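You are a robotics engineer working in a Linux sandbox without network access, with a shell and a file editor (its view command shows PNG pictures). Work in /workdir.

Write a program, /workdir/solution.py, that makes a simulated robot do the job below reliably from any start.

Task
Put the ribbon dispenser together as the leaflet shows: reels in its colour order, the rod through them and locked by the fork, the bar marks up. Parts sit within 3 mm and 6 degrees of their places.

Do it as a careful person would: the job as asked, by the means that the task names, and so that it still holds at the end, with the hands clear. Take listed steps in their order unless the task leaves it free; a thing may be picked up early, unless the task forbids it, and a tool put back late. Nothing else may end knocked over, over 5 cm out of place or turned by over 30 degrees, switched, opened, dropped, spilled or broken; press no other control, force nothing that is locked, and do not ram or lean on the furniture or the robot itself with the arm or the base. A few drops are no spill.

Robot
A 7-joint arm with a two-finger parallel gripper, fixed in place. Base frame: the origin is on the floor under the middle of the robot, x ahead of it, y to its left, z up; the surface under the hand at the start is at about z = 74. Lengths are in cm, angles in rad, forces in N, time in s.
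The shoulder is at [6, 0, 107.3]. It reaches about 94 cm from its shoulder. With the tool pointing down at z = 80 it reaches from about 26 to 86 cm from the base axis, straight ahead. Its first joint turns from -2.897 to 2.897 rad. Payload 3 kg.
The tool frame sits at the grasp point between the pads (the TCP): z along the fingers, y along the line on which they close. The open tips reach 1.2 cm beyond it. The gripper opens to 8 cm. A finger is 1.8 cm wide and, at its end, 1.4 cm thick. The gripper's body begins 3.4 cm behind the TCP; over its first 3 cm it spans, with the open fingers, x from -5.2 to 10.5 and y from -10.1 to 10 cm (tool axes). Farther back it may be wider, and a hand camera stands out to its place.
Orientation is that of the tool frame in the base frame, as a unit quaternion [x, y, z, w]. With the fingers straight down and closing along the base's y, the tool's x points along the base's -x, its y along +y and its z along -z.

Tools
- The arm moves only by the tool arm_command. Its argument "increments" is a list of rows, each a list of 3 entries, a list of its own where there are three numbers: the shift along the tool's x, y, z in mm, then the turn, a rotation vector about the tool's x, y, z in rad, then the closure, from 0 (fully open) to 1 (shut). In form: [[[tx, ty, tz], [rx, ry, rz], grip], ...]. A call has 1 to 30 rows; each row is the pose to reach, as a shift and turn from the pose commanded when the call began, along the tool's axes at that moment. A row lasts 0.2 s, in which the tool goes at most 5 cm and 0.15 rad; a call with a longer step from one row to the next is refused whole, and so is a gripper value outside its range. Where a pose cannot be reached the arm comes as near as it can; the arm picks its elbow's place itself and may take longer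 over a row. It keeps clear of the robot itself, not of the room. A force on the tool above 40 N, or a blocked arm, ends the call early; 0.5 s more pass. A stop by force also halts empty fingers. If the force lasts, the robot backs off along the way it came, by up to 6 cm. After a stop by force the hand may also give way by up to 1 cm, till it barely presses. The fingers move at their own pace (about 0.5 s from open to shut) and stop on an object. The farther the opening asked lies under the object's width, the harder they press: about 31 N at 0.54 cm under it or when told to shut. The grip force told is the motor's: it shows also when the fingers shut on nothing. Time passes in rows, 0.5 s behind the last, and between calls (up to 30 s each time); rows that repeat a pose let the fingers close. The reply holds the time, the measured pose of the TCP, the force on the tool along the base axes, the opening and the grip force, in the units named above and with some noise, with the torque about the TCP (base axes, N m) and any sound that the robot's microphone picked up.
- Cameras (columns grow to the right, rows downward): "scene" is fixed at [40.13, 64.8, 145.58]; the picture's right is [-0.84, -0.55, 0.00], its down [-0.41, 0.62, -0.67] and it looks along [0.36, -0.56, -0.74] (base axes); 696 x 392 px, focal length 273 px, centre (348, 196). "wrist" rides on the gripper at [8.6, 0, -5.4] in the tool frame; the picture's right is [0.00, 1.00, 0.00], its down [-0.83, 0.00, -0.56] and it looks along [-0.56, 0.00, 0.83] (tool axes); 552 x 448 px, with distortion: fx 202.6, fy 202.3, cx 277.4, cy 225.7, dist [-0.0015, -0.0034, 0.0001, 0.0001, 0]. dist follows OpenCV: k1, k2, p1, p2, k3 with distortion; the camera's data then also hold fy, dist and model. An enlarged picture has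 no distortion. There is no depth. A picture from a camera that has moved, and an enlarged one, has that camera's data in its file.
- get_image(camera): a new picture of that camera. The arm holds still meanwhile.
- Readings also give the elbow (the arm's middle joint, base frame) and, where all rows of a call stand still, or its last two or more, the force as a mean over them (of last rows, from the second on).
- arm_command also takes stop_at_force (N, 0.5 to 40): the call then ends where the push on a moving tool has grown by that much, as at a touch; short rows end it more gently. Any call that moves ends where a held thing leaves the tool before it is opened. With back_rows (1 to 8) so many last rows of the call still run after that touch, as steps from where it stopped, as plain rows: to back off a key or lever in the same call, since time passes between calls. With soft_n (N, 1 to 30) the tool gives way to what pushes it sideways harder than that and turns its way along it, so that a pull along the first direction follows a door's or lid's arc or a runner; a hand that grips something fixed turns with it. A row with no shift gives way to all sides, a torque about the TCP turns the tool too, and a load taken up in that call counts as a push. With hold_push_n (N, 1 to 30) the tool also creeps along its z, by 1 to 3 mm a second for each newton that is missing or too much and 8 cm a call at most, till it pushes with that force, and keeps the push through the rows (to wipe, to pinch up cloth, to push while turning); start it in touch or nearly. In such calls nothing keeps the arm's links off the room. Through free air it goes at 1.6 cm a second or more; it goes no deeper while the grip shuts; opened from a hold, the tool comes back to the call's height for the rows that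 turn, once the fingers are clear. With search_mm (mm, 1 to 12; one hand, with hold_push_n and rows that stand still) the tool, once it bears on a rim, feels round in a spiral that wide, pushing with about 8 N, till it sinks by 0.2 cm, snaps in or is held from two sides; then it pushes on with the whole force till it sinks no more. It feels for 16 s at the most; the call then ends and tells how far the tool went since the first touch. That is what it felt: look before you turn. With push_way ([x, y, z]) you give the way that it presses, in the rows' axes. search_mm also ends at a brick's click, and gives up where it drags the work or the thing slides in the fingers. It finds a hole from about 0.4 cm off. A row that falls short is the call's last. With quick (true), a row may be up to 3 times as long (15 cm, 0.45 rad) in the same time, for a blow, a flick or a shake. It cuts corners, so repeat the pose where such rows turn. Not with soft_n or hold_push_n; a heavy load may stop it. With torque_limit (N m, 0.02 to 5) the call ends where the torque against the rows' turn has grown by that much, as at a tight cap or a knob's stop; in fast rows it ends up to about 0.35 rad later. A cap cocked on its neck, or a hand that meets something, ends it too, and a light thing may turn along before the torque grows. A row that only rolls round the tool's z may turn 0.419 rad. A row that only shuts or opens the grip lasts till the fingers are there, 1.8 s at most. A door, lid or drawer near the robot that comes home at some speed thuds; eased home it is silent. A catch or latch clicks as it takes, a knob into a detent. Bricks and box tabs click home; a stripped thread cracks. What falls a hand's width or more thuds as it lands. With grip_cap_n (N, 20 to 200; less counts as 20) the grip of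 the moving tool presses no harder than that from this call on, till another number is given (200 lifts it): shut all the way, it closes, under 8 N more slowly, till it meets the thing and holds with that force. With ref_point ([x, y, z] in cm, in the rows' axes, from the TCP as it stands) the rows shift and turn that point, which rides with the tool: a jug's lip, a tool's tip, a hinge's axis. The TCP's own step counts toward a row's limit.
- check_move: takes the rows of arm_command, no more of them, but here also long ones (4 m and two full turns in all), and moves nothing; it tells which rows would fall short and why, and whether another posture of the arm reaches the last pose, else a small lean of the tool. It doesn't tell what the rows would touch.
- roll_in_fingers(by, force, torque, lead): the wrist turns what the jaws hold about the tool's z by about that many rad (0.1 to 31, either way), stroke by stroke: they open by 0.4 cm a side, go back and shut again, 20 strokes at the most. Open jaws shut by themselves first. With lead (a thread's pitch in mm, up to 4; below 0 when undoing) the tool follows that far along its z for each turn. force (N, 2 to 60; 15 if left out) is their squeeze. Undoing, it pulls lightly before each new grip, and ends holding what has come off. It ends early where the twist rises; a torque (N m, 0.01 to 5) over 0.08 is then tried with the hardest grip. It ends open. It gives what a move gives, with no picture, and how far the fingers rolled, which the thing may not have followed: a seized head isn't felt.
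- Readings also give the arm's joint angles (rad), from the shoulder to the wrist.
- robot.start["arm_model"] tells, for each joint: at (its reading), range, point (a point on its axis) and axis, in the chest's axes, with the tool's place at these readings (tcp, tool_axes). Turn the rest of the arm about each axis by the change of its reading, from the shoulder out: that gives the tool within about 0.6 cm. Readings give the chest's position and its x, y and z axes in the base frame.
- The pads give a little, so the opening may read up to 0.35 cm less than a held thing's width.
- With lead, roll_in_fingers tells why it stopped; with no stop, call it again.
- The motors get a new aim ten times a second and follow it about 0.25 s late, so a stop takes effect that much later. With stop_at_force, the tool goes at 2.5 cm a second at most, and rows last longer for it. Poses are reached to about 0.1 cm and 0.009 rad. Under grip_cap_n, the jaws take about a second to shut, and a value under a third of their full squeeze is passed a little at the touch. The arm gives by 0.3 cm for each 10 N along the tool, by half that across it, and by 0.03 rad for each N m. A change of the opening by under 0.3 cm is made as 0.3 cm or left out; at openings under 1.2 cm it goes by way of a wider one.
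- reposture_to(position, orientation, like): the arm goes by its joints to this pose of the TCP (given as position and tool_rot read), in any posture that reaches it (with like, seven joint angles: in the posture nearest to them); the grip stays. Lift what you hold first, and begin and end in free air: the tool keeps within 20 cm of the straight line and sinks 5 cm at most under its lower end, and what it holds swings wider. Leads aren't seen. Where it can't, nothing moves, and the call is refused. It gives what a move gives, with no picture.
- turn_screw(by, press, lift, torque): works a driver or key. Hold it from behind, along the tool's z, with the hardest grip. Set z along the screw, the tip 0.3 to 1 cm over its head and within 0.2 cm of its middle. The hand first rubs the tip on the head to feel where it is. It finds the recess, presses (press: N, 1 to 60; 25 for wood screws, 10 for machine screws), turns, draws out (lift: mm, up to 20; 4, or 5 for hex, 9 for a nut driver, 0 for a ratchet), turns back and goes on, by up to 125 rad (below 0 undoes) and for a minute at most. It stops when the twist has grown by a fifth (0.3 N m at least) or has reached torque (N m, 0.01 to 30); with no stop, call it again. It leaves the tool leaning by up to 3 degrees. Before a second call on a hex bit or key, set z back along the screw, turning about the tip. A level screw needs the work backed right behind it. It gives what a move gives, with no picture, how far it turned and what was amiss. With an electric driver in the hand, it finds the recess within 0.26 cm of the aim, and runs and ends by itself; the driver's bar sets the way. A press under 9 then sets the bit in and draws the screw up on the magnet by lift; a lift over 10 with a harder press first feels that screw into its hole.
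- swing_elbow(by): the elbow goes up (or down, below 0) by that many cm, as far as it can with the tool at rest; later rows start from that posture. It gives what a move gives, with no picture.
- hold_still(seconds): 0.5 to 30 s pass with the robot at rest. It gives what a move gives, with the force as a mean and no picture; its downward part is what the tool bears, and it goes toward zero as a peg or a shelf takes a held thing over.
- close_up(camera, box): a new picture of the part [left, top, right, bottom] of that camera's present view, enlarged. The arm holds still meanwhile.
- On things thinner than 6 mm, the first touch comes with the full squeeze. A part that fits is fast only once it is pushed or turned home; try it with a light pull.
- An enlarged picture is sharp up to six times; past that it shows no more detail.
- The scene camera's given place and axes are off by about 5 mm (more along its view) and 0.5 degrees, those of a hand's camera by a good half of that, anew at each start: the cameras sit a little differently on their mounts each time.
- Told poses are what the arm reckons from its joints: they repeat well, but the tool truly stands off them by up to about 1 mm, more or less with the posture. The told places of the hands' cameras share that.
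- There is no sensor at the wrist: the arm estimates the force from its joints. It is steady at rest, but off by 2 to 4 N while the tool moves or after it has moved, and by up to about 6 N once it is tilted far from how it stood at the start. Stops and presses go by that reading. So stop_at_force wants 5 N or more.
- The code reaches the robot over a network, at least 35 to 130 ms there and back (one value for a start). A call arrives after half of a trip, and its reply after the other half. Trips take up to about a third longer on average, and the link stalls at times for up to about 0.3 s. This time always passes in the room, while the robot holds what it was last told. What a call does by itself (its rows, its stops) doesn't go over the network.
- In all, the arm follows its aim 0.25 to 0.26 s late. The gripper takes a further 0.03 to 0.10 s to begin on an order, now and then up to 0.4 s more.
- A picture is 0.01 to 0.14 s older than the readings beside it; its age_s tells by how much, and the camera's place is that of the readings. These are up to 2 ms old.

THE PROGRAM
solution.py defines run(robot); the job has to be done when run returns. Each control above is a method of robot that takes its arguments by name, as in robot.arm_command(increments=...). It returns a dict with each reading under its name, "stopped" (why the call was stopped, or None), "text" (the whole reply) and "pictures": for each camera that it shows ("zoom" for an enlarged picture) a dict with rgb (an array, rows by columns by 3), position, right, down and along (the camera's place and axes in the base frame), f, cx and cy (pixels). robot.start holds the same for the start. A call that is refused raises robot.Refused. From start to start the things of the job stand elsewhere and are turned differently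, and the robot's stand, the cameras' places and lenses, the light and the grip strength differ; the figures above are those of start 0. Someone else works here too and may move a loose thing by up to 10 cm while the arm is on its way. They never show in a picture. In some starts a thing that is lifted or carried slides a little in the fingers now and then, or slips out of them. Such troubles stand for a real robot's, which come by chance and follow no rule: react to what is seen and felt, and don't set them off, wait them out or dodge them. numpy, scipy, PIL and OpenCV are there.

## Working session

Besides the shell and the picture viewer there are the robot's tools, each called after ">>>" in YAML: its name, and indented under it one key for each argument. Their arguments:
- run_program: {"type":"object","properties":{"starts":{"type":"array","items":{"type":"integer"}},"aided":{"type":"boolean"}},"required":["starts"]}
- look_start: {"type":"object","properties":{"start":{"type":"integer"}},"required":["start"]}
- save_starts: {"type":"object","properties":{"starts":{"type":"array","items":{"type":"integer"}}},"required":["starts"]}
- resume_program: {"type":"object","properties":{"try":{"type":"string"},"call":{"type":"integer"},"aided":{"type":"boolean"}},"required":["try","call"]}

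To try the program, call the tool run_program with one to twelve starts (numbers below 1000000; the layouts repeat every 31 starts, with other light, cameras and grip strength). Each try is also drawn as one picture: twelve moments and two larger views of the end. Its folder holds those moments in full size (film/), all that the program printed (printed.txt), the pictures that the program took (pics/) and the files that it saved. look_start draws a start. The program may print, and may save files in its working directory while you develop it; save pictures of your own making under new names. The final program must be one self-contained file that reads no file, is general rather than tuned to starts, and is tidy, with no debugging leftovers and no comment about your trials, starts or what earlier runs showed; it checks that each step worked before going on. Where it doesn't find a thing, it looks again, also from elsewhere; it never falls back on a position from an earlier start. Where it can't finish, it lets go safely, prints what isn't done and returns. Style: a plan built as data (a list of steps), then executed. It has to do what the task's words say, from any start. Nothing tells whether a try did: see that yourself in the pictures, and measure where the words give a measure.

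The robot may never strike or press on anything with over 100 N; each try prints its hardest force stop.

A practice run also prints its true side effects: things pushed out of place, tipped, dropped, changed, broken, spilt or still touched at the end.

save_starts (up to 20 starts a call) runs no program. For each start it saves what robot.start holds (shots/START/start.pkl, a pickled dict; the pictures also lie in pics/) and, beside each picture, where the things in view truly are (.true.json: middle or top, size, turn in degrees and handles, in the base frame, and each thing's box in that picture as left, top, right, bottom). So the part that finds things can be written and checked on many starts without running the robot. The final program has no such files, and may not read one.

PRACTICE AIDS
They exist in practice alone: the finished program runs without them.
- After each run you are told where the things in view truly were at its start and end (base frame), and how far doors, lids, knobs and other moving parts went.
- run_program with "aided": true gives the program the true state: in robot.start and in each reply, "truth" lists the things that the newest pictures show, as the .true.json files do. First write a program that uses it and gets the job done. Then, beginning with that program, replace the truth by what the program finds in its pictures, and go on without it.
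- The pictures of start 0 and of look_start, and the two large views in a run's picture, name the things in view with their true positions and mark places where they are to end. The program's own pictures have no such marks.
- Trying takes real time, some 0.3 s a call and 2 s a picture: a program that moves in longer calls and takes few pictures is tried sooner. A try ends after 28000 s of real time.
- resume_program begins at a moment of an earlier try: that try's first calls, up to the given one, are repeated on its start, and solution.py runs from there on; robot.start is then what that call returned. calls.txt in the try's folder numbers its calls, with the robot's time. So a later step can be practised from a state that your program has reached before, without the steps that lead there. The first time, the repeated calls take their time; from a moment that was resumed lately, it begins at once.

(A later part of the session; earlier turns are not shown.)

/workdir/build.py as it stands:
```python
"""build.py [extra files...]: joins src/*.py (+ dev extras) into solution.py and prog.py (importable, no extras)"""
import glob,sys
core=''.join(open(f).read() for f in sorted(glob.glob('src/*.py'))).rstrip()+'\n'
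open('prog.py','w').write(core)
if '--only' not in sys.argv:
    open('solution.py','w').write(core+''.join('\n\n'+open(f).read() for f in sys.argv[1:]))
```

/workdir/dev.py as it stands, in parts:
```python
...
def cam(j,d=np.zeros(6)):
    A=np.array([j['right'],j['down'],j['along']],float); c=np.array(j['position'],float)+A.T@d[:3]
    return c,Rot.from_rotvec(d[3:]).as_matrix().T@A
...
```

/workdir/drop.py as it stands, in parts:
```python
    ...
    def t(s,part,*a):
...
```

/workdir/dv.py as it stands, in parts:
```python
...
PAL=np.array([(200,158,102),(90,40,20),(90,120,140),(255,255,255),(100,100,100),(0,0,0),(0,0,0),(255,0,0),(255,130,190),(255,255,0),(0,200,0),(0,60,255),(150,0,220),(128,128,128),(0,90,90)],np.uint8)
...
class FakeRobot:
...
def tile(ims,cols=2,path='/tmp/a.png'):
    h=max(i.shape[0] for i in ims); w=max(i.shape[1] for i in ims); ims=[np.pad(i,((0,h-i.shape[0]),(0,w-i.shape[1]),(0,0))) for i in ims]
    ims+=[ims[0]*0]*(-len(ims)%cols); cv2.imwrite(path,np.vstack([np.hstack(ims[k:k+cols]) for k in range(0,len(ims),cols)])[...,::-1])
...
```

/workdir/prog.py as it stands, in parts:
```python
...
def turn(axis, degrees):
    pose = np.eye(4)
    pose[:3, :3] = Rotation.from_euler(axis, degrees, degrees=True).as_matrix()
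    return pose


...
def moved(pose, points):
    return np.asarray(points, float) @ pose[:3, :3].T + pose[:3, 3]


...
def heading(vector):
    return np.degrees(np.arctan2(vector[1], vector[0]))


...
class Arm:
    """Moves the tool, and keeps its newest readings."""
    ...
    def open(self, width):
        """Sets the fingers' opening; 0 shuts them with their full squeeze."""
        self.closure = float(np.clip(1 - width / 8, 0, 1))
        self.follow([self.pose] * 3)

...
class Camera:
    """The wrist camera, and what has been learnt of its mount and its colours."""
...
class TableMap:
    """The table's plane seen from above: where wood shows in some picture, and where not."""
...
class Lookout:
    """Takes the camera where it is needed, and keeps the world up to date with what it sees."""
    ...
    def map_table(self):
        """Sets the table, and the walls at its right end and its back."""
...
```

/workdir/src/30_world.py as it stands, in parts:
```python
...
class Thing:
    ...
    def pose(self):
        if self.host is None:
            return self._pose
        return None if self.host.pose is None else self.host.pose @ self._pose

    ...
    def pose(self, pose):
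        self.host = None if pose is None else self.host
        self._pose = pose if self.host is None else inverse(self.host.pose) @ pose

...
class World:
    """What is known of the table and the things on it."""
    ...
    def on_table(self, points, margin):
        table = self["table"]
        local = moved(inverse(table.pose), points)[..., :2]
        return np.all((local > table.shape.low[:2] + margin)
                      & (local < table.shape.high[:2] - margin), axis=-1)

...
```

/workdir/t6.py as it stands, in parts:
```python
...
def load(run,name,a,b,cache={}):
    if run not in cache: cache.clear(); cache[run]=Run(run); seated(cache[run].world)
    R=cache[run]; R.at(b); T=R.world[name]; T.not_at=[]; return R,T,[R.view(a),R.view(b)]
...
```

```bash
cd /workdir && cat src/40_arm.py src/30_world.py
```

```text
# -------------------------------------------------------------------------------------- arm

class Chain:
    """The arm's kinematics, from the model that the robot tells."""

    def __init__(self, start):
        model = start["arm_model"]
        chest = make_pose(start["chest position"], np.array(start["chest axes"]).T)
        self.told = np.array(model["at"])
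        self.low, self.high = np.array(model["range"]).T + [[0.06], [-0.06]]
        self.low[3] = max(self.low[3], 0.6)
        self.points = moved(chest, model["point"])
        self.axes = unit(np.array(model["axis"]) @ chest[:3, :3].T)
        self.crosses = np.array([np.cross(np.eye(3), axis) for axis in self.axes])
        rotation = Rotation.from_matrix(chest[:3, :3] @ np.array(model["tool_axes"]).T)
        self.tool = make_pose(moved(chest, model["tcp"]), rotation.as_matrix())

    def links(self, joints):
        """The points and axes of the joints, and the tool's pose."""
        angles = (joints - self.told)[:, None, None]
        spins = (np.eye(3) + np.sin(angles) * self.crosses
                 + (1 - np.cos(angles)) * (self.crosses @ self.crosses))
        rotation, offset, points, axes = np.eye(3), np.zeros(3), [], []
        for point, axis, spin in zip(self.points, self.axes, spins):
            points.append(rotation @ point + offset)
            axes.append(rotation @ axis)
            rotation = rotation @ spin
            offset = points[-1] - rotation @ point
        return np.array(points), np.array(axes), make_pose(offset, rotation) @ self.tool

    def solve(self, target, joints, free=np.ones(7)):
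        """The joint angles near the given ones that reach a pose, or None."""
        for _ in range(25):
            points, axes, tool = self.links(joints)
            error = step_between(tool, target) * (1, 1, 1, 30, 30, 30)
            if np.abs(error).max() < 0.02:
                return joints
            slopes = np.c_[np.cross(axes, tool[:3, 3] - points), 30 * axes].T * free
            step = slopes.T @ np.linalg.solve(slopes @ slopes.T + np.eye(6), error)
            joints = np.clip(joints + step * min(1, 0.4 / np.abs(step).max()), self.low, self.high)
        return None

    def postures(self, target):
        """Postures that reach a pose, the plainest first."""
        way = target[:3, 3] - 20 * target[:3, 2] - self.points[0]
        fold = 2 * np.arccos(np.clip((np.linalg.norm(way) - 7) / 76, 0.3, 0.9))
        lean = np.arccos(unit(way)[2]) - 0.55 * fold
        awkward = []
        for swivel, flip in itertools.product((0.0, -0.5, 0.5), (1, -1)):
            seed = np.array([np.radians(heading(way)) - swivel, lean, swivel, fold + 0.3, 0, 0, 0])
            seed = self._aim_wrist(seed, target, flip).clip(self.low, self.high)
            joints = self.solve(target, seed, np.arange(7) != 2)
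            if joints is not None and self.strain(joints) < 0.8:
                yield joints
            elif joints is not None and self.strain(joints) < 2.2:
                awkward.append(joints)
        yield from sorted(awkward, key=self.strain)

    def _aim_wrist(self, joints, target, flip):
        def angle(start, end, axis):
            return np.arctan2(np.cross(start, end) @ axis, start @ end)

        axes, down = self.links(joints)[1], target[:3, 2]
        hinge = flip * unit(np.cross(axes[4], down))
        joints[4:6] = angle(axes[5], hinge, axes[4]), angle(axes[4], down, hinge)
        roll = angle(self.links(joints)[2][:3, 0], target[:3, 0], down)
        middle = (self.low[6] + self.high[6]) / 2
        joints[6] = (roll - middle + np.pi) % (2 * np.pi) - np.pi + middle
        return joints

    def strain(self, joints):
        """How awkward a posture is: near the joints' limits, or with the wrist twisted."""
        slack = np.minimum(joints - self.low, self.high - joints)
        return 10 * np.sum((0.2 - slack).clip(0)) + 0.5 * abs(joints[4]) + abs(joints[2])

    def probes(self, joints):
        """Balls that cover the arm from the elbow to the gripper: their centres and radii."""
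        points, axes, tool = self.links(joints)
        elbow, wrist, side, down = points[3], points[5], axes[5], tool[:3, 2]
        top = tool[:3, 3] - 20.7 * down
        bulge = wrist + 0.45 * (elbow - wrist) + 4 * side
        limbs = [(elbow - 5 * axes[3], elbow + 5 * axes[3], 7.0), (elbow, wrist, 6.2),
                 (bulge, wrist + 8 * side, 5.5), (wrist, top, 5.5),
                 (top + 6 * down, top - 4 * down, 4.8)]
        centres = [np.linspace(start, end, 7) for start, end, _ in limbs]
        return np.vstack(centres), np.repeat([radius for *_, radius in limbs], 7)


class Arm:
    """Moves the tool, and keeps its newest readings."""

    def __init__(self, robot, world):
        self.robot, self.world, self.chain = robot, world, Chain(robot.start)
        self.closure = float(np.clip(1 - robot.start["grip_width"] / 8, 0, 1))
        self.refused = []    # postures to which the robot would not go
        self.random = np.random.default_rng(0)
        self._note(robot.start)

    def _note(self, reply):
        """Takes in the readings; False if the call was stopped."""
        world, self.reply, self.opening = self.world, reply, reply["grip_width"]
        self.joints = np.array(reply["joint angles"])
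        self.pose = make_pose(reply["position"], Rotation.from_quat(reply["tool_rot"]).as_matrix())
        if world.held and (self.opening < 0.15 or "left the tool" in str(reply["stopped"])):
            lost = world.lose(self.pose)
            self.open(self.opening + 1)
            raise Trouble(f"the {lost.name} has slipped out of the fingers")
        return not reply["stopped"]

    def line(self, *poses, speed=20.0, **options):
        """Goes straight from pose to pose, easing in and out; False if it is stopped."""
        way, last = [], self.pose
        for pose in poses:
            distance, angle = apart(last, pose)
            count = int(1.57 * max(distance / (0.2 * speed), angle / 7.5)) + 1
            step = step_between(last, pose)
            way += [nudged(last, step * np.sin(np.pi / 2 * (k + 1) / count) ** 2)
                    for k in range(count)]
            last = pose
        return self.follow(way + [last], **options)

    def follow(self, way, **options):
        for first in range(0, len(way), 30):
            part, rows = way[first:first + 30], []
            for pose in part:
                step = step_between(np.eye(4), inverse(self.pose) @ pose)
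                rows.append([(10 * step[:3]).tolist(), step[3:].tolist(), self.closure])
            if not self._note(self.robot.arm_command(increments=rows, **options)):
                return False
        return True

    def feel(self, goal, force=7.0, care=(0.0, 0.8)):
        """Goes slowly to a pose; False if it meets something on the way.

        It goes slowest while its distance from the goal lies in the range of care."""
        (distance, angle), step = apart(self.pose, goal), step_between(self.pose, goal)
        left, way = distance + angle / 10, []
        while left > 0:
            left = max(left - (0.2 if care[0] <= left < care[1] + 0.5 else 0.5), 0)
            way.append(nudged(self.pose, step * (1 - left / (distance + angle / 10))))
        return self.follow(way, stop_at_force=force)

    def feel_round(self, way):
        """Rubs what the hand holds round a rim till it sinks in, and pushes it on that way."""
        self.follow([self.pose] * 3, hold_push_n=8, search_mm=4,
                    push_way=(way @ self.pose[:3, :3]).tolist())

    def open(self, width):
        """Sets the fingers' opening; 0 shuts them with their full squeeze."""
        self.closure = float(np.clip(1 - width / 8, 0, 1))
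        self.follow([self.pose] * 3)

    def room(self, tool, joints):
        """The least room that the arm, the hand and its load have in this posture."""
        return min(self.hand_room(tool), self.arm_room(joints))

    def hand_room(self, tool):
        world = self.world
        room = world.hand_gap(tool, self.opening)
        return min(room, world.thing_gap(world.held, tool @ world.grip)) if world.held else room

    def arm_room(self, joints, skip=()):
        return self.world.gap(*self.chain.probes(joints), (self.world["column"], *skip))

    def posture(self, *poses, skip=()):
        """A posture at the first pose from which the arm can go on to the others, or None."""
        for joints in self.chain.postures(poses[0]):
            way = self._track(joints, poses[0], poses[1:], 6.0)
            if way is not None and self._is_allowed(joints) and all(
                    self.arm_room(angles, skip) > 0.3 for _, angles in [(poses[0], joints)] + way):
                return joints
        return None

    def _is_allowed(self, joints):
        return all(np.abs(joints - other).max() > 0.12 for other in self.refused)

    def _track(self, joints, start, poses, spacing=2.0):
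        """The poses and postures along straight lines, or None where the arm can't follow."""
        way = []
        for pose in list(along_path([start, *poses], spacing))[1:]:
            joints = self.chain.solve(pose, joints)
            if joints is None:
                return None
            way.append((pose, joints))
        return way

    def travel(self, goal, joints=None):
        """Takes the tool through free air to a pose, by a way that keeps clear of everything."""
        joints = self.posture(goal) if joints is None else joints
        if joints is None:
            raise Trouble("a pose is out of reach")
        need = min(1.5, self.room(self.pose, self.joints), self.room(goal, joints)) - 0.2
        distance, angle = apart(self.pose, goal)
        way = self._track(self.joints, self.pose, [goal]) if distance < 25 and angle < 30 else None
        if way is not None and np.abs((way or [(goal, joints)])[-1][1] - joints).max() < 0.35 \
                and all(self.room(*point) > need for point in way):
            arrived = self.line(goal)
        else:
            arrived = self._swing(goal, joints, need)
        if not arrived:
            raise Trouble(f"the arm was stopped on its way: {self.reply['stopped']}")

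    def _swing(self, goal, joints, need):
        """Rises and draws back as far as needed, swings by the joints, and comes down."""
        def detour(pose, lift, pull):
            inward = unit((self.world.hub - pose[:3, 3]) * (1, 1, 0))
            poses = [raised(pose, lift), shift(*(pull * inward)) @ raised(pose, lift)]
            return [each for each, length in zip(poses, (lift, pull)) if length > 0.1]

        top = max(self.pose[2, 3], goal[2, 3])
        choices = itertools.product((0, 3, 7, 12, 20), (0, 8, 18), (0, 8, 18))
        for lift, pull, push in sorted(choices, key=lambda c: 3 * c[0] + c[1] + c[2]):
            leaving = detour(self.pose, max(lift, min(top - self.pose[2, 3], 2 * lift)), pull)
            coming = detour(goal, max(lift, min(top - goal[2, 3], 2 * lift)), push)
            out = self._track(self.joints, self.pose, leaving)
            back = self._track(joints, goal, coming)
            if out is None or back is None:
                continue
            start, end = (out or [(self.pose, self.joints)])[-1], (back or [(goal, joints)])[-1]
            if self._can_swing(start[1], end[1], need) \
                    and all(self.room(*point) > need for point in out + back):
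                return ((not leaving or self.line(*leaving)) and self._reposture(*end)
                        and (not coming or self.line(*coming[-2::-1], goal)))
        for share, spread in itertools.product((0.5, 0.2, 0.8), np.linspace(0.1, 0.5, 40)):
            via = self.joints + share * (joints - self.joints) + self.random.normal(0, spread, 7)
            via = via.clip(self.chain.low, self.chain.high)
            if self._can_swing(self.joints, via, need) and self._can_swing(via, joints, need):
                return (self._reposture(self.chain.links(via)[2], via)
                        and self._reposture(goal, joints))
        raise Trouble("there is no clear way to a pose")

    def _can_swing(self, start, end, need):
        """Whether there is room all along the way from one posture to another."""
        count = int(np.abs((end - start) * (4, 4, 2, 4, 2, 2, 1)).max() / 0.15) + 2
        arc = list(np.linspace(start, end, count))
        return all(map(self._is_allowed, arc[3:])) and all(
            self.room(self.chain.links(angles)[2], angles) > need
            for angles in arc[count // 2::-3] + arc[count // 2::3] + arc)

    def _reposture(self, goal, joints, stride=1.0):
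        """Goes to a posture in strides, and in shorter ones if the robot refuses one."""
        count = int(np.abs((joints - self.joints) * (1, 1, 1, 1, 1, 1, 0.3)).max() / stride) + 1
        for angles in np.linspace(self.joints, joints, count + 1)[1:]:
            pose = goal if np.allclose(angles, joints) else self.chain.links(angles)[2]
            try:
                reply = self.robot.reposture_to(
                    position=pose[:3, 3].tolist(), like=angles.tolist(),
                    orientation=Rotation.from_matrix(pose[:3, :3]).as_quat().tolist())
            except self.robot.Refused as refusal:
                if stride > 0.2:
                    return self._reposture(goal, joints, 0.4 * stride)
                self.refused = [angles, *self.refused[:3]]
                raise Trouble(f"a move was refused: {refusal}") from refusal
            if not self._note(reply):
                return False
        return True


# ------------------------------------------------------------------------------------ world

class Thing:
    def __init__(self, name, shape, pose=None, berth=0.0, kind=None):
        self.name, self.shape, self.kind = name, shape, kind
        self.berth = berth    # the room it is given beyond its shape
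        self.host = None      # the thing in which it is seated, and with which it moves
        self.pose = pose      # None while it is not known
        self.seat = None      # where it belongs, if it is a part of the dispenser
        self.not_at = []      # places where it was looked for in vain
        self.not_by = []      # poses of the tool at which it could not be taken
        self.slid_from = []   # places where there was no way to take it

    @property
    def pose(self):
        if self.host is None:
            return self._pose
        return None if self.host.pose is None else self.host.pose @ self._pose

    @pose.setter
    def pose(self, pose):
        self.host = None if pose is None else self.host
        self._pose = pose if self.host is None else inverse(self.host.pose) @ pose

    def ride_on(self, host):
        pose, self.host = self.pose, host
        self.pose = pose

    @property
    def centre(self):
        return moved(self.pose, self.shape.centre)

    def gap(self, points, radii=0.0):
        return self.shape.gap(moved(inverse(self.pose), points), radii + self.berth)


class World:
    """What is known of the table and the things on it."""

    def __init__(self):
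        self.things = {}
        self.table_top = 74.0
        self.hub = None      # a place over the table with room on all sides
        self.held = None
        self.grip = None     # the held thing's pose in the tool frame
        self.add(Thing("column", Shape([lathe(2, [(0, 15), (120, 15)], None, (6, 0, 0), 12)]), SAME))
        for name, kind in CAST:
            self.add(Thing(name, kind.shape, kind=kind))

    def __getitem__(self, name):
        return self.things[name]

    def add(self, thing):
        self.things[thing.name] = thing
        return thing

    def release(self, tool):
        """Leaves the held thing where the hand has it."""
        thing, self.held = self.held, None
        thing.pose = tool @ self.grip
        return thing

    def lose(self, tool):
        """Takes the held thing to have fallen straight down."""
        thing = self.release(tool)
        thing.pose = raised(thing.pose, self.depth(moved(thing.pose, thing.shape.corners)).max())
        return thing

    @contextmanager
    def supposing(self, gone=()):
        """Lets things be taken away or moved in thought, and puts them back afterwards."""
        states = [(thing, vars(thing).copy()) for thing in self.things.values()]
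        for thing in gone:
            thing.pose = None
        try:
            yield
        finally:
            for thing, state in states:
                vars(thing).update(state)

    def riders(self, host):
        return [thing for thing in self.things.values() if thing.host is host]

    def placed(self, skip=()):
        return [thing for thing in self.things.values()
                if thing.pose is not None and thing is not self.held and thing not in skip]

    def known(self, *skip):
        """The things whose looks are known, and whose places too."""
        return [thing for thing in self.placed(skip) if thing.kind]

    def on_table(self, points, margin):
        table = self["table"]
        local = moved(inverse(table.pose), points)[..., :2]
        return np.all((local > table.shape.low[:2] + margin)
                      & (local < table.shape.high[:2] - margin), axis=-1)

    def depth(self, points):
        """How far points lie below the table's top, or below a plate that stands on it."""
        floor = np.full(points.shape[:-1], self.table_top)
        for thing in self.known():
            if thing.kind in (DISPENSER, BOARD, TRAY):
                plate = thing.shape.solids[0].corners
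                local = moved(inverse(thing.pose), points)[..., :2]
                over = np.all((local > plate.min(0)[:2] + 0.3) & (local < plate.max(0)[:2] - 0.3), -1)
                floor[over] = self.table_top + plate[:, 2].max()
        return floor - points[..., 2]

    def laid_flat(self, thing):
        """The nearest pose in which a thing lies flat on the table, and how far off that is."""
        up = thing.pose[2, :3]
        lying = np.sign(up) * (np.abs(up) == np.abs(up).max())
        if thing.kind.round and abs(up[0]) < 0.7:
            lying = unit(np.r_[thing.kind.rests[0][2, 0], unit(up[1:])])
        upright = thing.pose[:3, :3] @ lying
        spin = unit(np.cross(upright, Z)) * np.arccos(min(upright[2], 1))
        pose = nudged(thing.pose, np.r_[0, 0, 0, spin], thing.centre)
        pose = raised(pose, self.table_top - moved(pose, thing.shape.corners)[:, 2].min())
        return pose, np.dot(apart(pose, thing.pose), (1, 0.04))

    def misses(self, thing):
        """How far a part is drawn out of its seat, how far aside, and by what angle turned."""
        seat, local = thing.seat, inverse(self["dispenser"].pose) @ thing.pose
        offset = local[:3, 3] - seat.pose[:3, 3]
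        axes = 1 if thing.kind.round else 3
        cosine = max(np.diag(pose)[:axes].min() for pose in thing.kind.alike(local))
        return (offset @ seat.way, np.linalg.norm(np.cross(offset, seat.way)),
                np.degrees(np.arccos(min(cosine, 1))))

    def is_guided(self, thing, aside, angle):
        """Whether a part has entered its seat, and lies along it within these limits."""
        if thing.seat is None or self["dispenser"].pose is None:
            return False
        misses = self.misses(thing)
        return -0.6 < misses[0] < thing.seat.entry and misses[1] < aside and misses[2] < angle

    def plausibility(self, thing):
        """Over 1 for a part in its seat; under 1 in the table or leaflet, or by the clutter.

        Only what rolls is looked for right at the clutter."""
        if thing.kind.level:
            return 1.0
        if self.is_guided(thing, 0.5, 5):
            return 1.8
        points = moved(thing.pose, thing.shape.probes)
        gaps = {each.name: each.gap(points).min() for each in self.placed()
                if each.name in ("leaflet", "clutter")}
        sunk = max(0, self.depth(points).max(), *(-gap - 1 for gap in gaps.values()))
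        aloof = np.interp(gaps.get("clutter", 5), (0.7, 1.5, 5), (0.5 * thing.kind.round, 0.5, 1))
        return aloof / (1 + (sunk / 0.7) ** 4)

    def gap(self, points, radii=0.0, skip=()):
        """The least room that these points or balls have, up to 3 cm."""
        low, high = points.min(0), points.max(0)
        room = 3.0
        for thing in self.placed(skip):
            distance = np.linalg.norm(thing.centre - thing.centre.clip(low, high))
            if distance - thing.shape.radius - thing.berth - np.max(radii) < room:
                room = min(room, thing.gap(points, radii).min())
        return room

    def hand_gap(self, tool, opening, skip=()):
        points, radii = hand_probes(opening)
        return self.gap(moved(tool, points), radii, skip)

    def fine_gap(self, tool, opening, thing, stand_in):
        """The hand's room, even from things thinner than its probes, if a thing lay elsewhere."""
        room = self.hand_gap(tool, opening, (thing,))
        hand = Thing("hand", hand_shape(round(opening, 1)), tool)
        for other in [stand_in] + self.known(thing):
            if room > 0 and other.gap(tool[None, :3, 3])[0] < 12 and other.shape.radius < 13:
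                room = min(room, hand.gap(moved(other.pose, other.shape.probes)).min())
        return room

    def thing_gap(self, thing, pose, skip=()):
        return self.gap(moved(pose, thing.shape.probes), skip=(thing, *skip))
```

```bash
cd /workdir && cat src/90_work.py; cat hook.py
```

```text
# ---------------------------------------------------------------------------------- working

class Fitter:
    """Does the steps of the plan.

    A step returns True once it has seen that its aim is met; till then it does one thing
    toward it at each call."""

    def __init__(self, robot):
        self.world = World()
        self.arm = Arm(robot, self.world)
        self.camera = Camera(robot, self.arm)
        self.lookout = Lookout(self.world, self.arm, self.camera)
        self.planner = Planner(self.world, self.arm)
        self.parts = []      # the things that are to be fitted, in the leaflet's order
        self.grip = None     # how the held thing was taken
        self.pushed = []     # a part for each time it was pushed since it was last taken

    def survey(self):
        things = [thing for thing in self.world.things.values() if thing.kind]
        self.lookout.overview()
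        self.lookout.take_stock([thing for thing in things if thing.kind.level])
        self.lookout.calibrate()
        self.lookout.take_stock([thing for thing in things if thing.kind is not DISPENSER])
        return True

    def read_leaflet(self):
        for name, seat in build_seats(self.lookout.read_order()).items():
            self.world[name].seat = seat
            self.parts.append(self.world[name])
        return True

    def make_room(self):
        """Turns the dispenser if the rod or the hand could not get to it as it stands."""
        arm, dispenser = self.arm, self.world["dispenser"]
        parts = [part for part in self.parts if part.host is None]
        if dispenser.pose is not None and self.planner.has_room(parts):
            return True
        views = self.lookout.find(dispenser)
        move = self.planner.to_swivel(parts)
        if move is None:
            print("The dispenser can't be turned to a better place; going on as it stands.")
            return True
        (hover, hold, *path), joints = move
        arm.open(4)
        arm.travel(hover, joints)
        self.lookout.confirm(dispenser, views)
        if arm.feel(hold):
            arm.open(0)
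            arm.follow([raised(pose, 0.2) for pose in along_path([hold, *path], 0.8)] + path[-1:])
            arm.open(4)
            dispenser.pose = arm.pose @ inverse(hold) @ dispenser.pose
        arm.line(raised(arm.pose, HOVER))
        self.lookout.find(dispenser)
        return False

    def install(self, part):
        """Brings a part to its seat."""
        world, planner = self.world, self.planner
        if part.host and self._is_locked(part):
            return True
        if world.held:
            self._carry_on(world.held is part)
            return False
        views = self._inspect(part)
        (out, aside, _), presses = world.misses(part), self.pushed.count(part)
        guided = world.is_guided(part, 0.7, 4.5) and out < max(part.seat.releases) + 1.5
        sunk = out < (0.25 if presses else 0.15)
        if guided and sunk and (aside < 0.2 or part.kind in REELS.values()):
            part.ride_on(world["dispenser"])
            return True
        if guided and not sunk and presses < 2:
            self._press(part)
        elif self._is_locked(part):
            raise Trouble(f"the {part.name} is out of its place, and locked there")
        elif move := planner.to_seat(part):
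            self._take(part, views, *move[:2])
            self._insert(move[2])
        elif move := planner.to_table(part):
            self._take(part, views, *move[:2])
            self._set_down(move[2])
        else:
            self._slide(part, views)
        return False

    def centre(self, reel):
        """Moves a reel along the rod to the middle of its cradle."""
        arm, dispenser = self.arm, self.world["dispenser"]
        views = self._inspect(reel)
        if not self.world.is_guided(reel, 0.8, 6) or self.world.misses(reel)[0] > 0.4:
            raise Trouble(f"the {reel.name} is not on the rod")

        def offset():
            return reel.seat.pose[0, 3] - moved(inverse(dispenser.pose), reel.centre)[0]

        if abs(offset()) < min(0.15 + 0.03 * self.pushed.count(reel), 0.27):
            reel.ride_on(dispenser)
            return True
        self.pushed.append(reel)
        move = self.planner.to_seat(reel)
        if move is None:
            raise Trouble(f"there is no way to get at the {reel.name}")
        self._grasp(reel, views, *move[:2])
        arm.feel(shift(*(offset() * dispenser.pose[:3, 0] + 0.08 * Z)) @ arm.pose, 12)
        self._withdraw(move[1])
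        return False

    def finish(self):
        """Lets go of what the hand holds, and takes the hand away."""
        arm, world = self.arm, self.world
        if world.held:
            with suppress(Trouble):
                self._carry_on(False)
        if world.held:
            arm.feel(raised(arm.pose, world.table_top - arm.pose[2, 3]), 5)
            self._withdraw(Stance([], arm.opening + 1, Z, 0))
        if world.hub is not None:
            self.lookout.stand_off(world.hub, 40, heading(world.hub))
        return True

    # Ways of handling a part

    def _inspect(self, part):
        """Finds a part, and gives the pictures."""
        dispenser = self.world["dispenser"]
        if dispenser.pose is None:
            self.lookout.find(dispenser)
        part.ride_on(None)
        views = self.lookout.find(part)
        if dispenser.pose is None:
            raise Trouble("the dispenser is no longer where it was")
        return views

    def _is_locked(self, part):
        """Whether the rod goes through a part, or the fork holds it."""
        locks = [self.world["rod"], self.world["fork"]]
        return any(lock.host for lock in locks if self.parts.index(lock) > self.parts.index(part))

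    def _grasp(self, part, views, grip, stance):
        arm, world, planned = self.arm, self.world, part.pose
        arm.open(stance.opening)
        arm.travel(stance.path[0], stance.joints)
        self.lookout.confirm(part, views)
        wanted = part.pose @ inverse(planned) @ stance.tool
        tool = raised(wanted, max(0, stance.tool[2, 3] + 0.08 - stance.room - wanted[2, 3]))
        if arm.line(shift(*(HOVER * stance.out)) @ tool):
            arm.feel(tool)
        arrived = apart(arm.pose, tool)[0] < 0.25
        if arrived:
            arm.open(0)
        if not arrived or abs(arm.opening + 0.05 - grip.width) > 0.33:
            self._withdraw(stance)
            raise Trouble(f"the fingers didn't close on the {part.name}")
        world.held, self.grip = part, grip
        world.grip = inverse(tool) @ wanted @ inverse(grip.tool)

    def _take(self, part, views, grip, stance):
        """Grasps a part and lifts it; if it sticks in its seat, it is drawn out of that first."""
        arm = self.arm
        part.not_by.append(stance.tool)
        self._grasp(part, views, grip, stance)
        self.pushed = [other for other in self.pushed if other is not part]
        tool, path = arm.pose, [arm.pose]
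        if part.kind is ROD and self.world.is_guided(part, 2.5, 12):
            frame = self.world["dispenser"].pose
            hole = moved(frame, (np.mean(THIN_WALL), 0, AXIS_HEIGHT))
            level = nudged(tool, np.r_[0, 0, 0, np.cross(part.pose[:3, 0], frame[:3, 0])], hole)
            length = part.seat.entry + 1 - self.world.misses(part)[0]
            path += [level, shift(*(length * frame[:3, 0])) @ level]
        for pose in (*path[1:], raised(path[-1], HOVER)):
            if not arm.feel(pose, 9, care=(HOVER - 1, HOVER - 0.5)):
                arm.feel(raised(arm.pose, tool[2, 3] - arm.pose[2, 3]))
                self._withdraw(stance)
                raise Trouble(f"the {part.name} is caught")
        part.not_by.clear()

    def _withdraw(self, stance):
        if self.world.held:
            self.world.release(self.arm.pose)
        self.arm.open(stance.opening)
        self.arm.line(shift(*(HOVER * stance.out)) @ self.arm.pose, speed=8)

    def _carry_on(self, to_seat):
        """Goes on with a thing that is in the hand already: to its seat, or else to the table."""
        thing = self.world.held
        to_seat = to_seat and self.grip.seats
        self.grip = Grip(inverse(self.world.grip), self.grip.width, 0, False)
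        if to_seat and (stance := self.planner.on_to_seat(thing, self.grip)):
            self._insert(stance)
        else:
            self._set_down(self.planner.on_to_table(thing, self.grip))

    def _set_down(self, stance):
        arm = self.arm
        arm.travel(stance.path[0], stance.joints)
        for _ in range(3):   # a stop that comes too early may have been no touch
            arm.feel(raised(stance.tool, -1.0), 6, care=(0, 1.5))
            if arm.pose[2, 3] < stance.tool[2, 3] + 0.3:
                break
        self._withdraw(stance)

    def _insert(self, stance):
        arm, world, dispenser = self.arm, self.world, self.world["dispenser"]
        part, seat = world.held, world.held.seat
        _, over, outside, inside = (inverse(dispenser.pose) @ pose @ inverse(self.grip.tool)
                                    for pose in stance.path)
        release = (inside[:3, 3] - seat.pose[:3, 3]) @ seat.way

        def tool(pose, wiggles=0):
            return dispenser.pose @ nudged(pose @ inverse(world.grip), wiggles * seat.wiggle)

        def is_in():
            part.pose = arm.pose @ world.grip
            return world.misses(part)[0] < max(seat.releases) + 0.5

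        arm.travel(stance.path[0], stance.joints)
        view = self.camera.take()
        self.lookout.check_grip(view)
        self.lookout.check_dispenser(view)
        slid, turned = apart(inverse(world.grip), self.grip.tool)
        if slid > 0.4 or turned > 8:
            raise Trouble(f"the {part.name} has slid in the fingers")
        arm.line(tool(over), tool(outside), speed=10)
        view = self.camera.enlarge(np.vstack([moved(dispenser.pose @ pose, part.shape.corners)
                                              for pose in (outside, seat.pose)]))
        self.lookout.check_grip(view, 0.6)
        if seat.way[2]:
            align(dispenser, [view], world.known(dispenser), 0.03 * LEVEL, 0.24)
        beyond = 0.2 * (release == 0)
        rim = seat.entry - release + beyond
        for wiggles in (0, 1, -1, 2, -2):
            arm.line(tool(outside, wiggles), speed=8)
            arm.feel(tool(shift(*(-beyond * seat.way)) @ inside, wiggles), care=(rim - 1.8, rim))
            if not is_in() and seat.way[2]:
                arm.feel_round(-seat.way)
            if is_in():
                return self._withdraw(stance)
            arm.line(tool(outside, wiggles), speed=8)
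        arm.line(tool(over), speed=8)
        raise Trouble(f"the {part.name} doesn't go in")

    def _press(self, part):
        arm, dispenser = self.arm, self.world["dispenser"]
        force = 20 if part in self.pushed else 8
        self.pushed.append(part)
        (hover, start, home), joints = self.planner.to_press(part)
        arm.travel(hover, joints)
        arm.open(0)
        self.lookout.check_dispenser(self.camera.take())
        beyond = shift(*(-0.04 * force * dispenser.pose[:3, :3] @ part.seat.way)) @ home
        if arm.feel(start):
            arm.feel(beyond, force, care=(0, 1.5))
            part.pose = shift(*(arm.pose - home)[:3, 3]) @ dispenser.pose @ part.seat.pose
        arm.line(start, hover, speed=8)

    def _slide(self, thing, views):
        """Draws a thing along under the fingertips."""
        arm = self.arm
        (hover, start, end), joints = self.planner.to_slide(thing)
        thing.slid_from.append(thing.centre)
        arm.open(0)
        arm.travel(hover, joints)
        self.lookout.confirm(thing, views)
        if not arm.feel(raised(start, -0.5), 5, care=(0, 1.2)):
            first, slide = arm.pose, (end - start)[:3, 3]
            way = list(along_path([first, shift(*slide) @ first], 0.6))
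            arm.follow(way[:1] * 2 + way, hold_push_n=5, push_way=(-first[2, :3]).tolist())
            thing.pose = shift(*(arm.pose - first)[:2, 3]) @ thing.pose
        arm.line(raised(arm.pose, HOVER), speed=8)


TRIES = 20   # how often a step is called before it is given up
ROUNDS = 3   # how often the plan is gone through, checking what is done and doing what is not


def execute(steps):
    """Does the steps in turn; gives those that are left undone."""
    for number, (words, step, *arguments) in enumerate(steps):
        told = set()
        for _ in range(TRIES):
            try:
                if step(*arguments):
                    break
            except Exception as trouble:   # also a refused call must not leave the hand loaded
                if str(trouble) not in told:
                    print(f"{words}: {trouble}")
                told.add(str(trouble))
        else:
            return steps[number:]
    return []


def run(robot):
    fitter = Fitter(robot)
    undone = execute([("look over the table", fitter.survey),
                      ("read the leaflet", fitter.read_leaflet)])
    if undone:
        undone.append(("put the dispenser together",))
    else:
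        reels = [part for part in fitter.parts if part.kind in REELS.values()]
        fitting = [(f"fit the {part.name}", fitter.install, part) for part in fitter.parts]
        plan = [("make room round the dispenser", fitter.make_room), *fitting[:-3],
                ("make room for the rod", fitter.make_room), *fitting[-3:],
                *((f"centre the {reel.name}", fitter.centre, reel) for reel in reels)]
        for _ in range(ROUNDS):
            undone = execute(plan)
            if not undone:
                break
    undone += execute([("take the hand away", fitter.finish)])
    print("Not done: " + "; ".join(step[0] for step in undone) if undone else "Done.")
import pickle,time,traceback,os
_run=run
def run(robot):
    np.set_printoptions(precision=2,suppress=True,linewidth=200)
    f=open('log.txt','w'); S=dict(n=0,t=0,truth=[],F=None); snaps=[]; T0=time.time()
    def log(*a): print('%4d %5.0f'%(S['n'],S['t']),*a,file=f,flush=True)
    class Proxy:
        start=robot.start; Refused=robot.Refused
        def __getattr__(s,name):
            def call(**k):
                r=getattr(robot,name)(**k); S['n']+=1; S['t']=r.get('time_s',S['t'])
                if name in('get_image','close_up'):
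                    T=r.get('truth') or []; S['truth']=T['things'] if isinstance(T,dict) else T
                    F=S['F']; W=F.world; r['pictures']['zoom' if name=='close_up' else 'wrist']['n']=S['n']
                    snaps.append(dict(n=S['n'],opening=F.arm.opening,pose=F.arm.pose,joints=F.arm.joints,held=W.held and W.held.name,grip=W.grip,error=F.camera.error,offset=F.camera.offset,wood=F.camera.wood,poses={t.name:t.pose for t in W.things.values() if t.kind},hosts=[t.name for t in W.things.values() if t.host],truth=S['truth'],pic={k:v for k,v in r['pictures']['zoom' if name=='close_up' else 'wrist'].items() if k!='rgb'}))
                if r.get('stopped'): log('     stopped:',r['stopped'][:90],r['position'],r['ft_force'])
                return r
            return call
    def err(t,pose=None):
        pose=t.pose if pose is None else pose
        if pose is None: return 'None'
        key={'divi':'divider','disp':'n disp'}.get(t.name[:4],'n reel' if 'reel' in t.name else t.name)
        c=moved(pose,t.shape.centre); cand=[x for x in S['truth'] if key in x['name']]
        if not cand: return str(c)
        x=min(cand,key=lambda x:np.linalg.norm(c-x['centre'])); return '%s err%s'%(c,c-x['centre'])
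    def wrap(cls,name,after=None,before=None):
        g=getattr(cls,name)
        def w(s,*a,**k):
            if before and (m:=before(s,*a,**k)): log(m)
            try: r=g(s,*a,**k)
            except Trouble as e:
                if not hasattr(e,'seen'): log('!!',name,e); e.seen=1
                raise
            except Exception as e:
                if not hasattr(e,'seen'): log('!!! CRASH',traceback.format_exc()); e.seen=1
                raise
            if after:
                m=after(s,r,*a,**k)
                if m: log(m)
            return r
        setattr(cls,name,w)
    def st(x): t=x.tool; return '%.0f/%.0f r%.2f'%(np.degrees(np.arcsin(-t[2,0])),np.degrees(np.arcsin(t[2,1])),x.room)
    def q(s,r,t,v,e): S['q']='q%.2f(e%.2f)'%(r,e.share); S.setdefault('qs',[]).append((round(r,2),round(e.share,2)))
    def loc(s,r,t,v,*a):
        qs=S.pop('qs',[]); b='q%.2f(e%.2f)/%d'%(*max(qs or [(0,0)]),len(qs)); S['b']=b
        return None if r else '  not located %s %s in %s'%(t.name,b,[x.picture.get('n') for x in v][:3])
    wrap(Lookout,'quality',q)
    wrap(Lookout,'find',lambda s,r,t:'  find %s %s %s %s'%(t.name,err(t),S.get('fb'),[x.picture.get('n') for x in r]))
    wrap(Lookout,'review',before=lambda s,*a:S.update(fb=S['b']))
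    wrap(Lookout,'close_views',lambda s,r,t:S.update(qs=[]))
    wrap(Lookout,'locate',loc)
    wrap(Lookout,'confirm',lambda s,r,t,v:'  confirm %s %s'%(err(t),S['q']))
    def g(s,r,v,*a):
        d=step_between(inverse(S['F'].grip.tool),s.world.grip); return '  grip %s %s %s %s'%(d[:3],np.degrees(d[3:]).round(1),S['q'],err(s.world.held).split('err')[-1])
    wrap(Lookout,'check_grip',g)
    wrap(Lookout,'check_dispenser',lambda s,r,*a:'  disp %s yaw %.2f %s'%(s.world['dispenser'].pose[:3,3],heading(s.world['dispenser'].pose[:3,0]),S['q']))
    wrap(Lookout,'calibrate',lambda s,r:'calibrated %s table %.2f'%(step_between(SAME,s.camera.error)*(1,1,1,57,57,57),s.world.table_top))
    wrap(Lookout,'take_stock',lambda s,r,t:'stock, missing %s'%[x.name for x in t if x.pose is None])
    wrap(Lookout,'read_order',lambda s,r:'order %s'%r)
    def mis(s,t):
        r=s.world.misses(t); return '  misses %s %s'%(np.array(r),(inverse(s.world['dispenser'].pose)@t.pose)[:3,3]-t.seat.pose[:3,3]) if r[1]<3 else None
    wrap(Fitter,'_inspect',lambda s,r,t:mis(s,t))
    wrap(Fitter,'install',before=lambda s,t:'INSTALL '+t.name)
    wrap(Arm,'feel_round',lambda s,r,w:'  felt round %s %s'%(s.reply['position'],s.reply['text'][:200].replace('\n',' ')),lambda s,w:'  feel round %s'%s.reply['position'])
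    wrap(Fitter,'_take',lambda s,r,*a,**k:'  took %.2f'%s.arm.opening,lambda s,t,v,g,x,**k:'  take w%.2f c%.1f %s'%(g.width,g.cost,st(x)))
    wrap(Fitter,'_insert',before=lambda s,x:'  insert '+st(x))
    wrap(Fitter,'_set_down',before=lambda s,x:'  set down %s %s'%(st(x),x.tool[:3,3]))
    wrap(Fitter,'centre',before=lambda s,t:'CENTRE '+t.name)
    for n in('_press','_slide','make_room','finish','survey'): wrap(Fitter,n,before=lambda s,*a,n=n:'  '+n)
    if 'extra' in globals(): extra(S,log,wrap)
    init=Fitter.__init__
    def keep(s,r): S['F']=s; init(s,r)
    Fitter.__init__=keep
    try: _run(Proxy())
    except Exception: log(traceback.format_exc()); print(traceback.format_exc()[-600:])
    W=S['F'].world
    try:
        T=robot.get_image(camera='wrist').get('truth') or []; T=T['things'] if isinstance(T,dict) else T
        T2=robot.get_image(camera='scene').get('truth') or []; T2=T2['things'] if isinstance(T2,dict) else T2
        T=T+T2
        if T:
            D=[x for x in T if x['name']=='ribbon dispenser'][0]; fr=shift(*D['centre'])@turn('z',D['yaw'])@shift(*-DISPENSER.shape.centre)
            if fr[:3,0]@W['dispenser'].pose[:3,0]<0: fr=shift(*D['centre'])@turn('z',D['yaw']+180)@shift(*-DISPENSER.shape.centre)
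            out=[]
            for p in S['F'].parts:
                key={'divi':'divider'}.get(p.name[:4],'n reel' if 'reel' in p.name else p.name); c=moved(fr@p.seat.pose,p.shape.centre)
                d=min([np.linalg.norm(c-x['centre']) for x in T if key in x['name']] or [-1]); out.append('%s %.2f'%(p.name[:3],d))
            print('END',', '.join(out)); log('END',', '.join(out))
    except Exception: print(traceback.format_exc()[-300:])
    pickle.dump(dict(snaps=snaps,world={T.name:(T.pose,None if T.kind else [s.corners for s in T.shape.solids]) for T in W.things.values()}),open('snaps.pkl','wb'))
    print('calls',S['n'],'pictures',len(snaps),'robot s',round(S['t']),'real s',round(time.time()-T0))
```

```bash
cd /workdir && ls shots | tr '\n' ' '; ls runs/021_start39 runs/021_start39/pics | head -30; cat runs/021_start39/pics/000_wrist.json | head -40
```

```text
0 1 10 11 12 13 14 15 16 17 18 19 2 3 4 5 6 7 8 9 runs/021_start39:
calls.txt
film
film.png
log.txt
pics
printed.txt
snaps.pkl
solution.py

runs/021_start39/pics:
000_scene.json
000_scene.png
000_wrist.json
000_wrist.png
002_wrist.json
002_wrist.png
005_wrist.json
005_wrist.png
008_zoom.json
008_zoom.png
010_zoom.json
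010_zoom.png
013_zoom.json
013_zoom.png
015_zoom.json
015_zoom.png
018_wrist.json
018_wrist.png
020_wrist.json
{"position": [28.71, -31.05, 111.65], "right": [-0.0006, 1.0, 0.0005], "down": [0.8269, 0.0002, 0.5624], "along": [0.5624, 0.0007, -0.8269], "f": 202.6, "cx": 277.4, "cy": 225.7, "fy": 202.3, "dist": [-0.0015, -0.0034, 0.0001, 0.0001, 0], "model": "radial", "age_s": 0.017}
```

>>> save_starts:
  starts: [39,62,63,64,65,66,67,68,69,70,71,72,73,74,75,76,77,78,79,80]

```text
shots/39: start.pkl, pics/000_scene.true.json, pics/000_wrist.true.json
shots/62: start.pkl, pics/000_scene.true.json, pics/000_wrist.true.json
shots/63: start.pkl, pics/000_scene.true.json, pics/000_wrist.true.json
shots/64: start.pkl, pics/000_scene.true.json, pics/000_wrist.true.json
shots/65: start.pkl, pics/000_scene.true.json, pics/000_wrist.true.json
shots/66: start.pkl, pics/000_scene.true.json, pics/000_wrist.true.json
shots/67: start.pkl, pics/000_scene.true.json, pics/000_wrist.true.json
shots/68: start.pkl, pics/000_scene.true.json, pics/000_wrist.true.json
shots/69: start.pkl, pics/000_scene.true.json, pics/000_wrist.true.json
shots/70: start.pkl, pics/000_scene.true.json, pics/000_wrist.true.json
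shots/71: start.pkl, pics/000_scene.true.json, pics/000_wrist.true.json
shots/72: start.pkl, pics/000_scene.true.json, pics/000_wrist.true.json
shots/73: start.pkl, pics/000_scene.true.json, pics/000_wrist.true.json
shots/74: start.pkl, pics/000_scene.true.json, pics/000_wrist.true.json
shots/75: start.pkl, pics/000_scene.true.json, pics/000_wrist.true.json
shots/76: start.pkl, pics/000_scene.true.json, pics/000_wrist.true.json
shots/77: start.pkl, pics/000_scene.true.json, pics/000_wrist.true.json
shots/78: start.pkl, pics/000_scene.true.json, pics/000_wrist.true.json
shots/79: start.pkl, pics/000_scene.true.json, pics/000_wrist.true.json
shots/80: start.pkl, pics/000_scene.true.json, pics/000_wrist.true.json
```

>>> save_starts:
  starts: [93,94,95,96,97,98,99,100,101,102,103,104,105,106,107,108,109,110,111,112]

```text
shots/93: start.pkl, pics/000_scene.true.json, pics/000_wrist.true.json
shots/94: start.pkl, pics/000_scene.true.json, pics/000_wrist.true.json
shots/95: start.pkl, pics/000_scene.true.json, pics/000_wrist.true.json
shots/96: start.pkl, pics/000_scene.true.json, pics/000_wrist.true.json
shots/97: start.pkl, pics/000_scene.true.json, pics/000_wrist.true.json
shots/98: start.pkl, pics/000_scene.true.json, pics/000_wrist.true.json
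shots/99: start.pkl, pics/000_scene.true.json, pics/000_wrist.true.json
shots/100: start.pkl, pics/000_scene.true.json, pics/000_wrist.true.json
shots/101: start.pkl, pics/000_scene.true.json, pics/000_wrist.true.json
shots/102: start.pkl, pics/000_scene.true.json, pics/000_wrist.true.json
shots/103: start.pkl, pics/000_scene.true.json, pics/000_wrist.true.json
shots/104: start.pkl, pics/000_scene.true.json, pics/000_wrist.true.json
shots/105: start.pkl, pics/000_scene.true.json, pics/000_wrist.true.json
shots/106: start.pkl, pics/000_scene.true.json, pics/000_wrist.true.json
shots/107: start.pkl, pics/000_scene.true.json, pics/000_wrist.true.json
shots/108: start.pkl, pics/000_scene.true.json, pics/000_wrist.true.json
shots/109: start.pkl, pics/000_scene.true.json, pics/000_wrist.true.json
shots/110: start.pkl, pics/000_scene.true.json, pics/000_wrist.true.json
shots/111: start.pkl, pics/000_scene.true.json, pics/000_wrist.true.json
shots/112: start.pkl, pics/000_scene.true.json, pics/000_wrist.true.json
```

```bash
cd /workdir && python3 build.py --only; cat > t8.py <<'E'
"""first-picture table map on saved starts"""
from dv import *
import os
ims=[]
for n in sorted(map(int,os.listdir('shots'))):
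    st=pickle.load(open(f'shots/{n}/start.pkl','rb')); W=World(); arm=Arm(FakeRobot(st),W); cam=Camera(None,arm); L=Lookout(W,arm,cam)
    tm=TableMap(L.overviews,74); L.map_table(); t=W['table']
    tg=[moved(turn("z", b), (62, 0, 74)) for b in np.arange(-180,180,24)]
    lab=cam.first.labels; 
    print(n,n%31,cam.wood,'wood%.2f'%(lab==0).mean(),'yaw %.1f'%heading(t.pose[:3,0]),t.shape.low[:2].round(),t.shape.high[:2].round(),sum(W.on_table(p,8) for p in tg),arm.pose[:3,3].round())
    if n in(39,8): ims+=[cam.first.rgb,PAL[lab]]
tile(ims)
E
python3 t8.py
```

```text
Traceback (most recent call last):
  File "/workdir/t8.py", line 6, in <module>
    st=pickle.load(open(f'shots/{n}/start.pkl','rb')); W=World(); arm=Arm(FakeRobot(st),W); cam=Camera(None,arm); L=Lookout(W,arm,cam)
                                                                                                ~~~~~~^^^^^^^^^^
  File "/workdir/prog.py", line 1119, in __init__
    picture = robot.start["pictures"]["wrist"]
              ^^^^^^^^^^^
AttributeError: 'NoneType' object has no attribute 'start'
```

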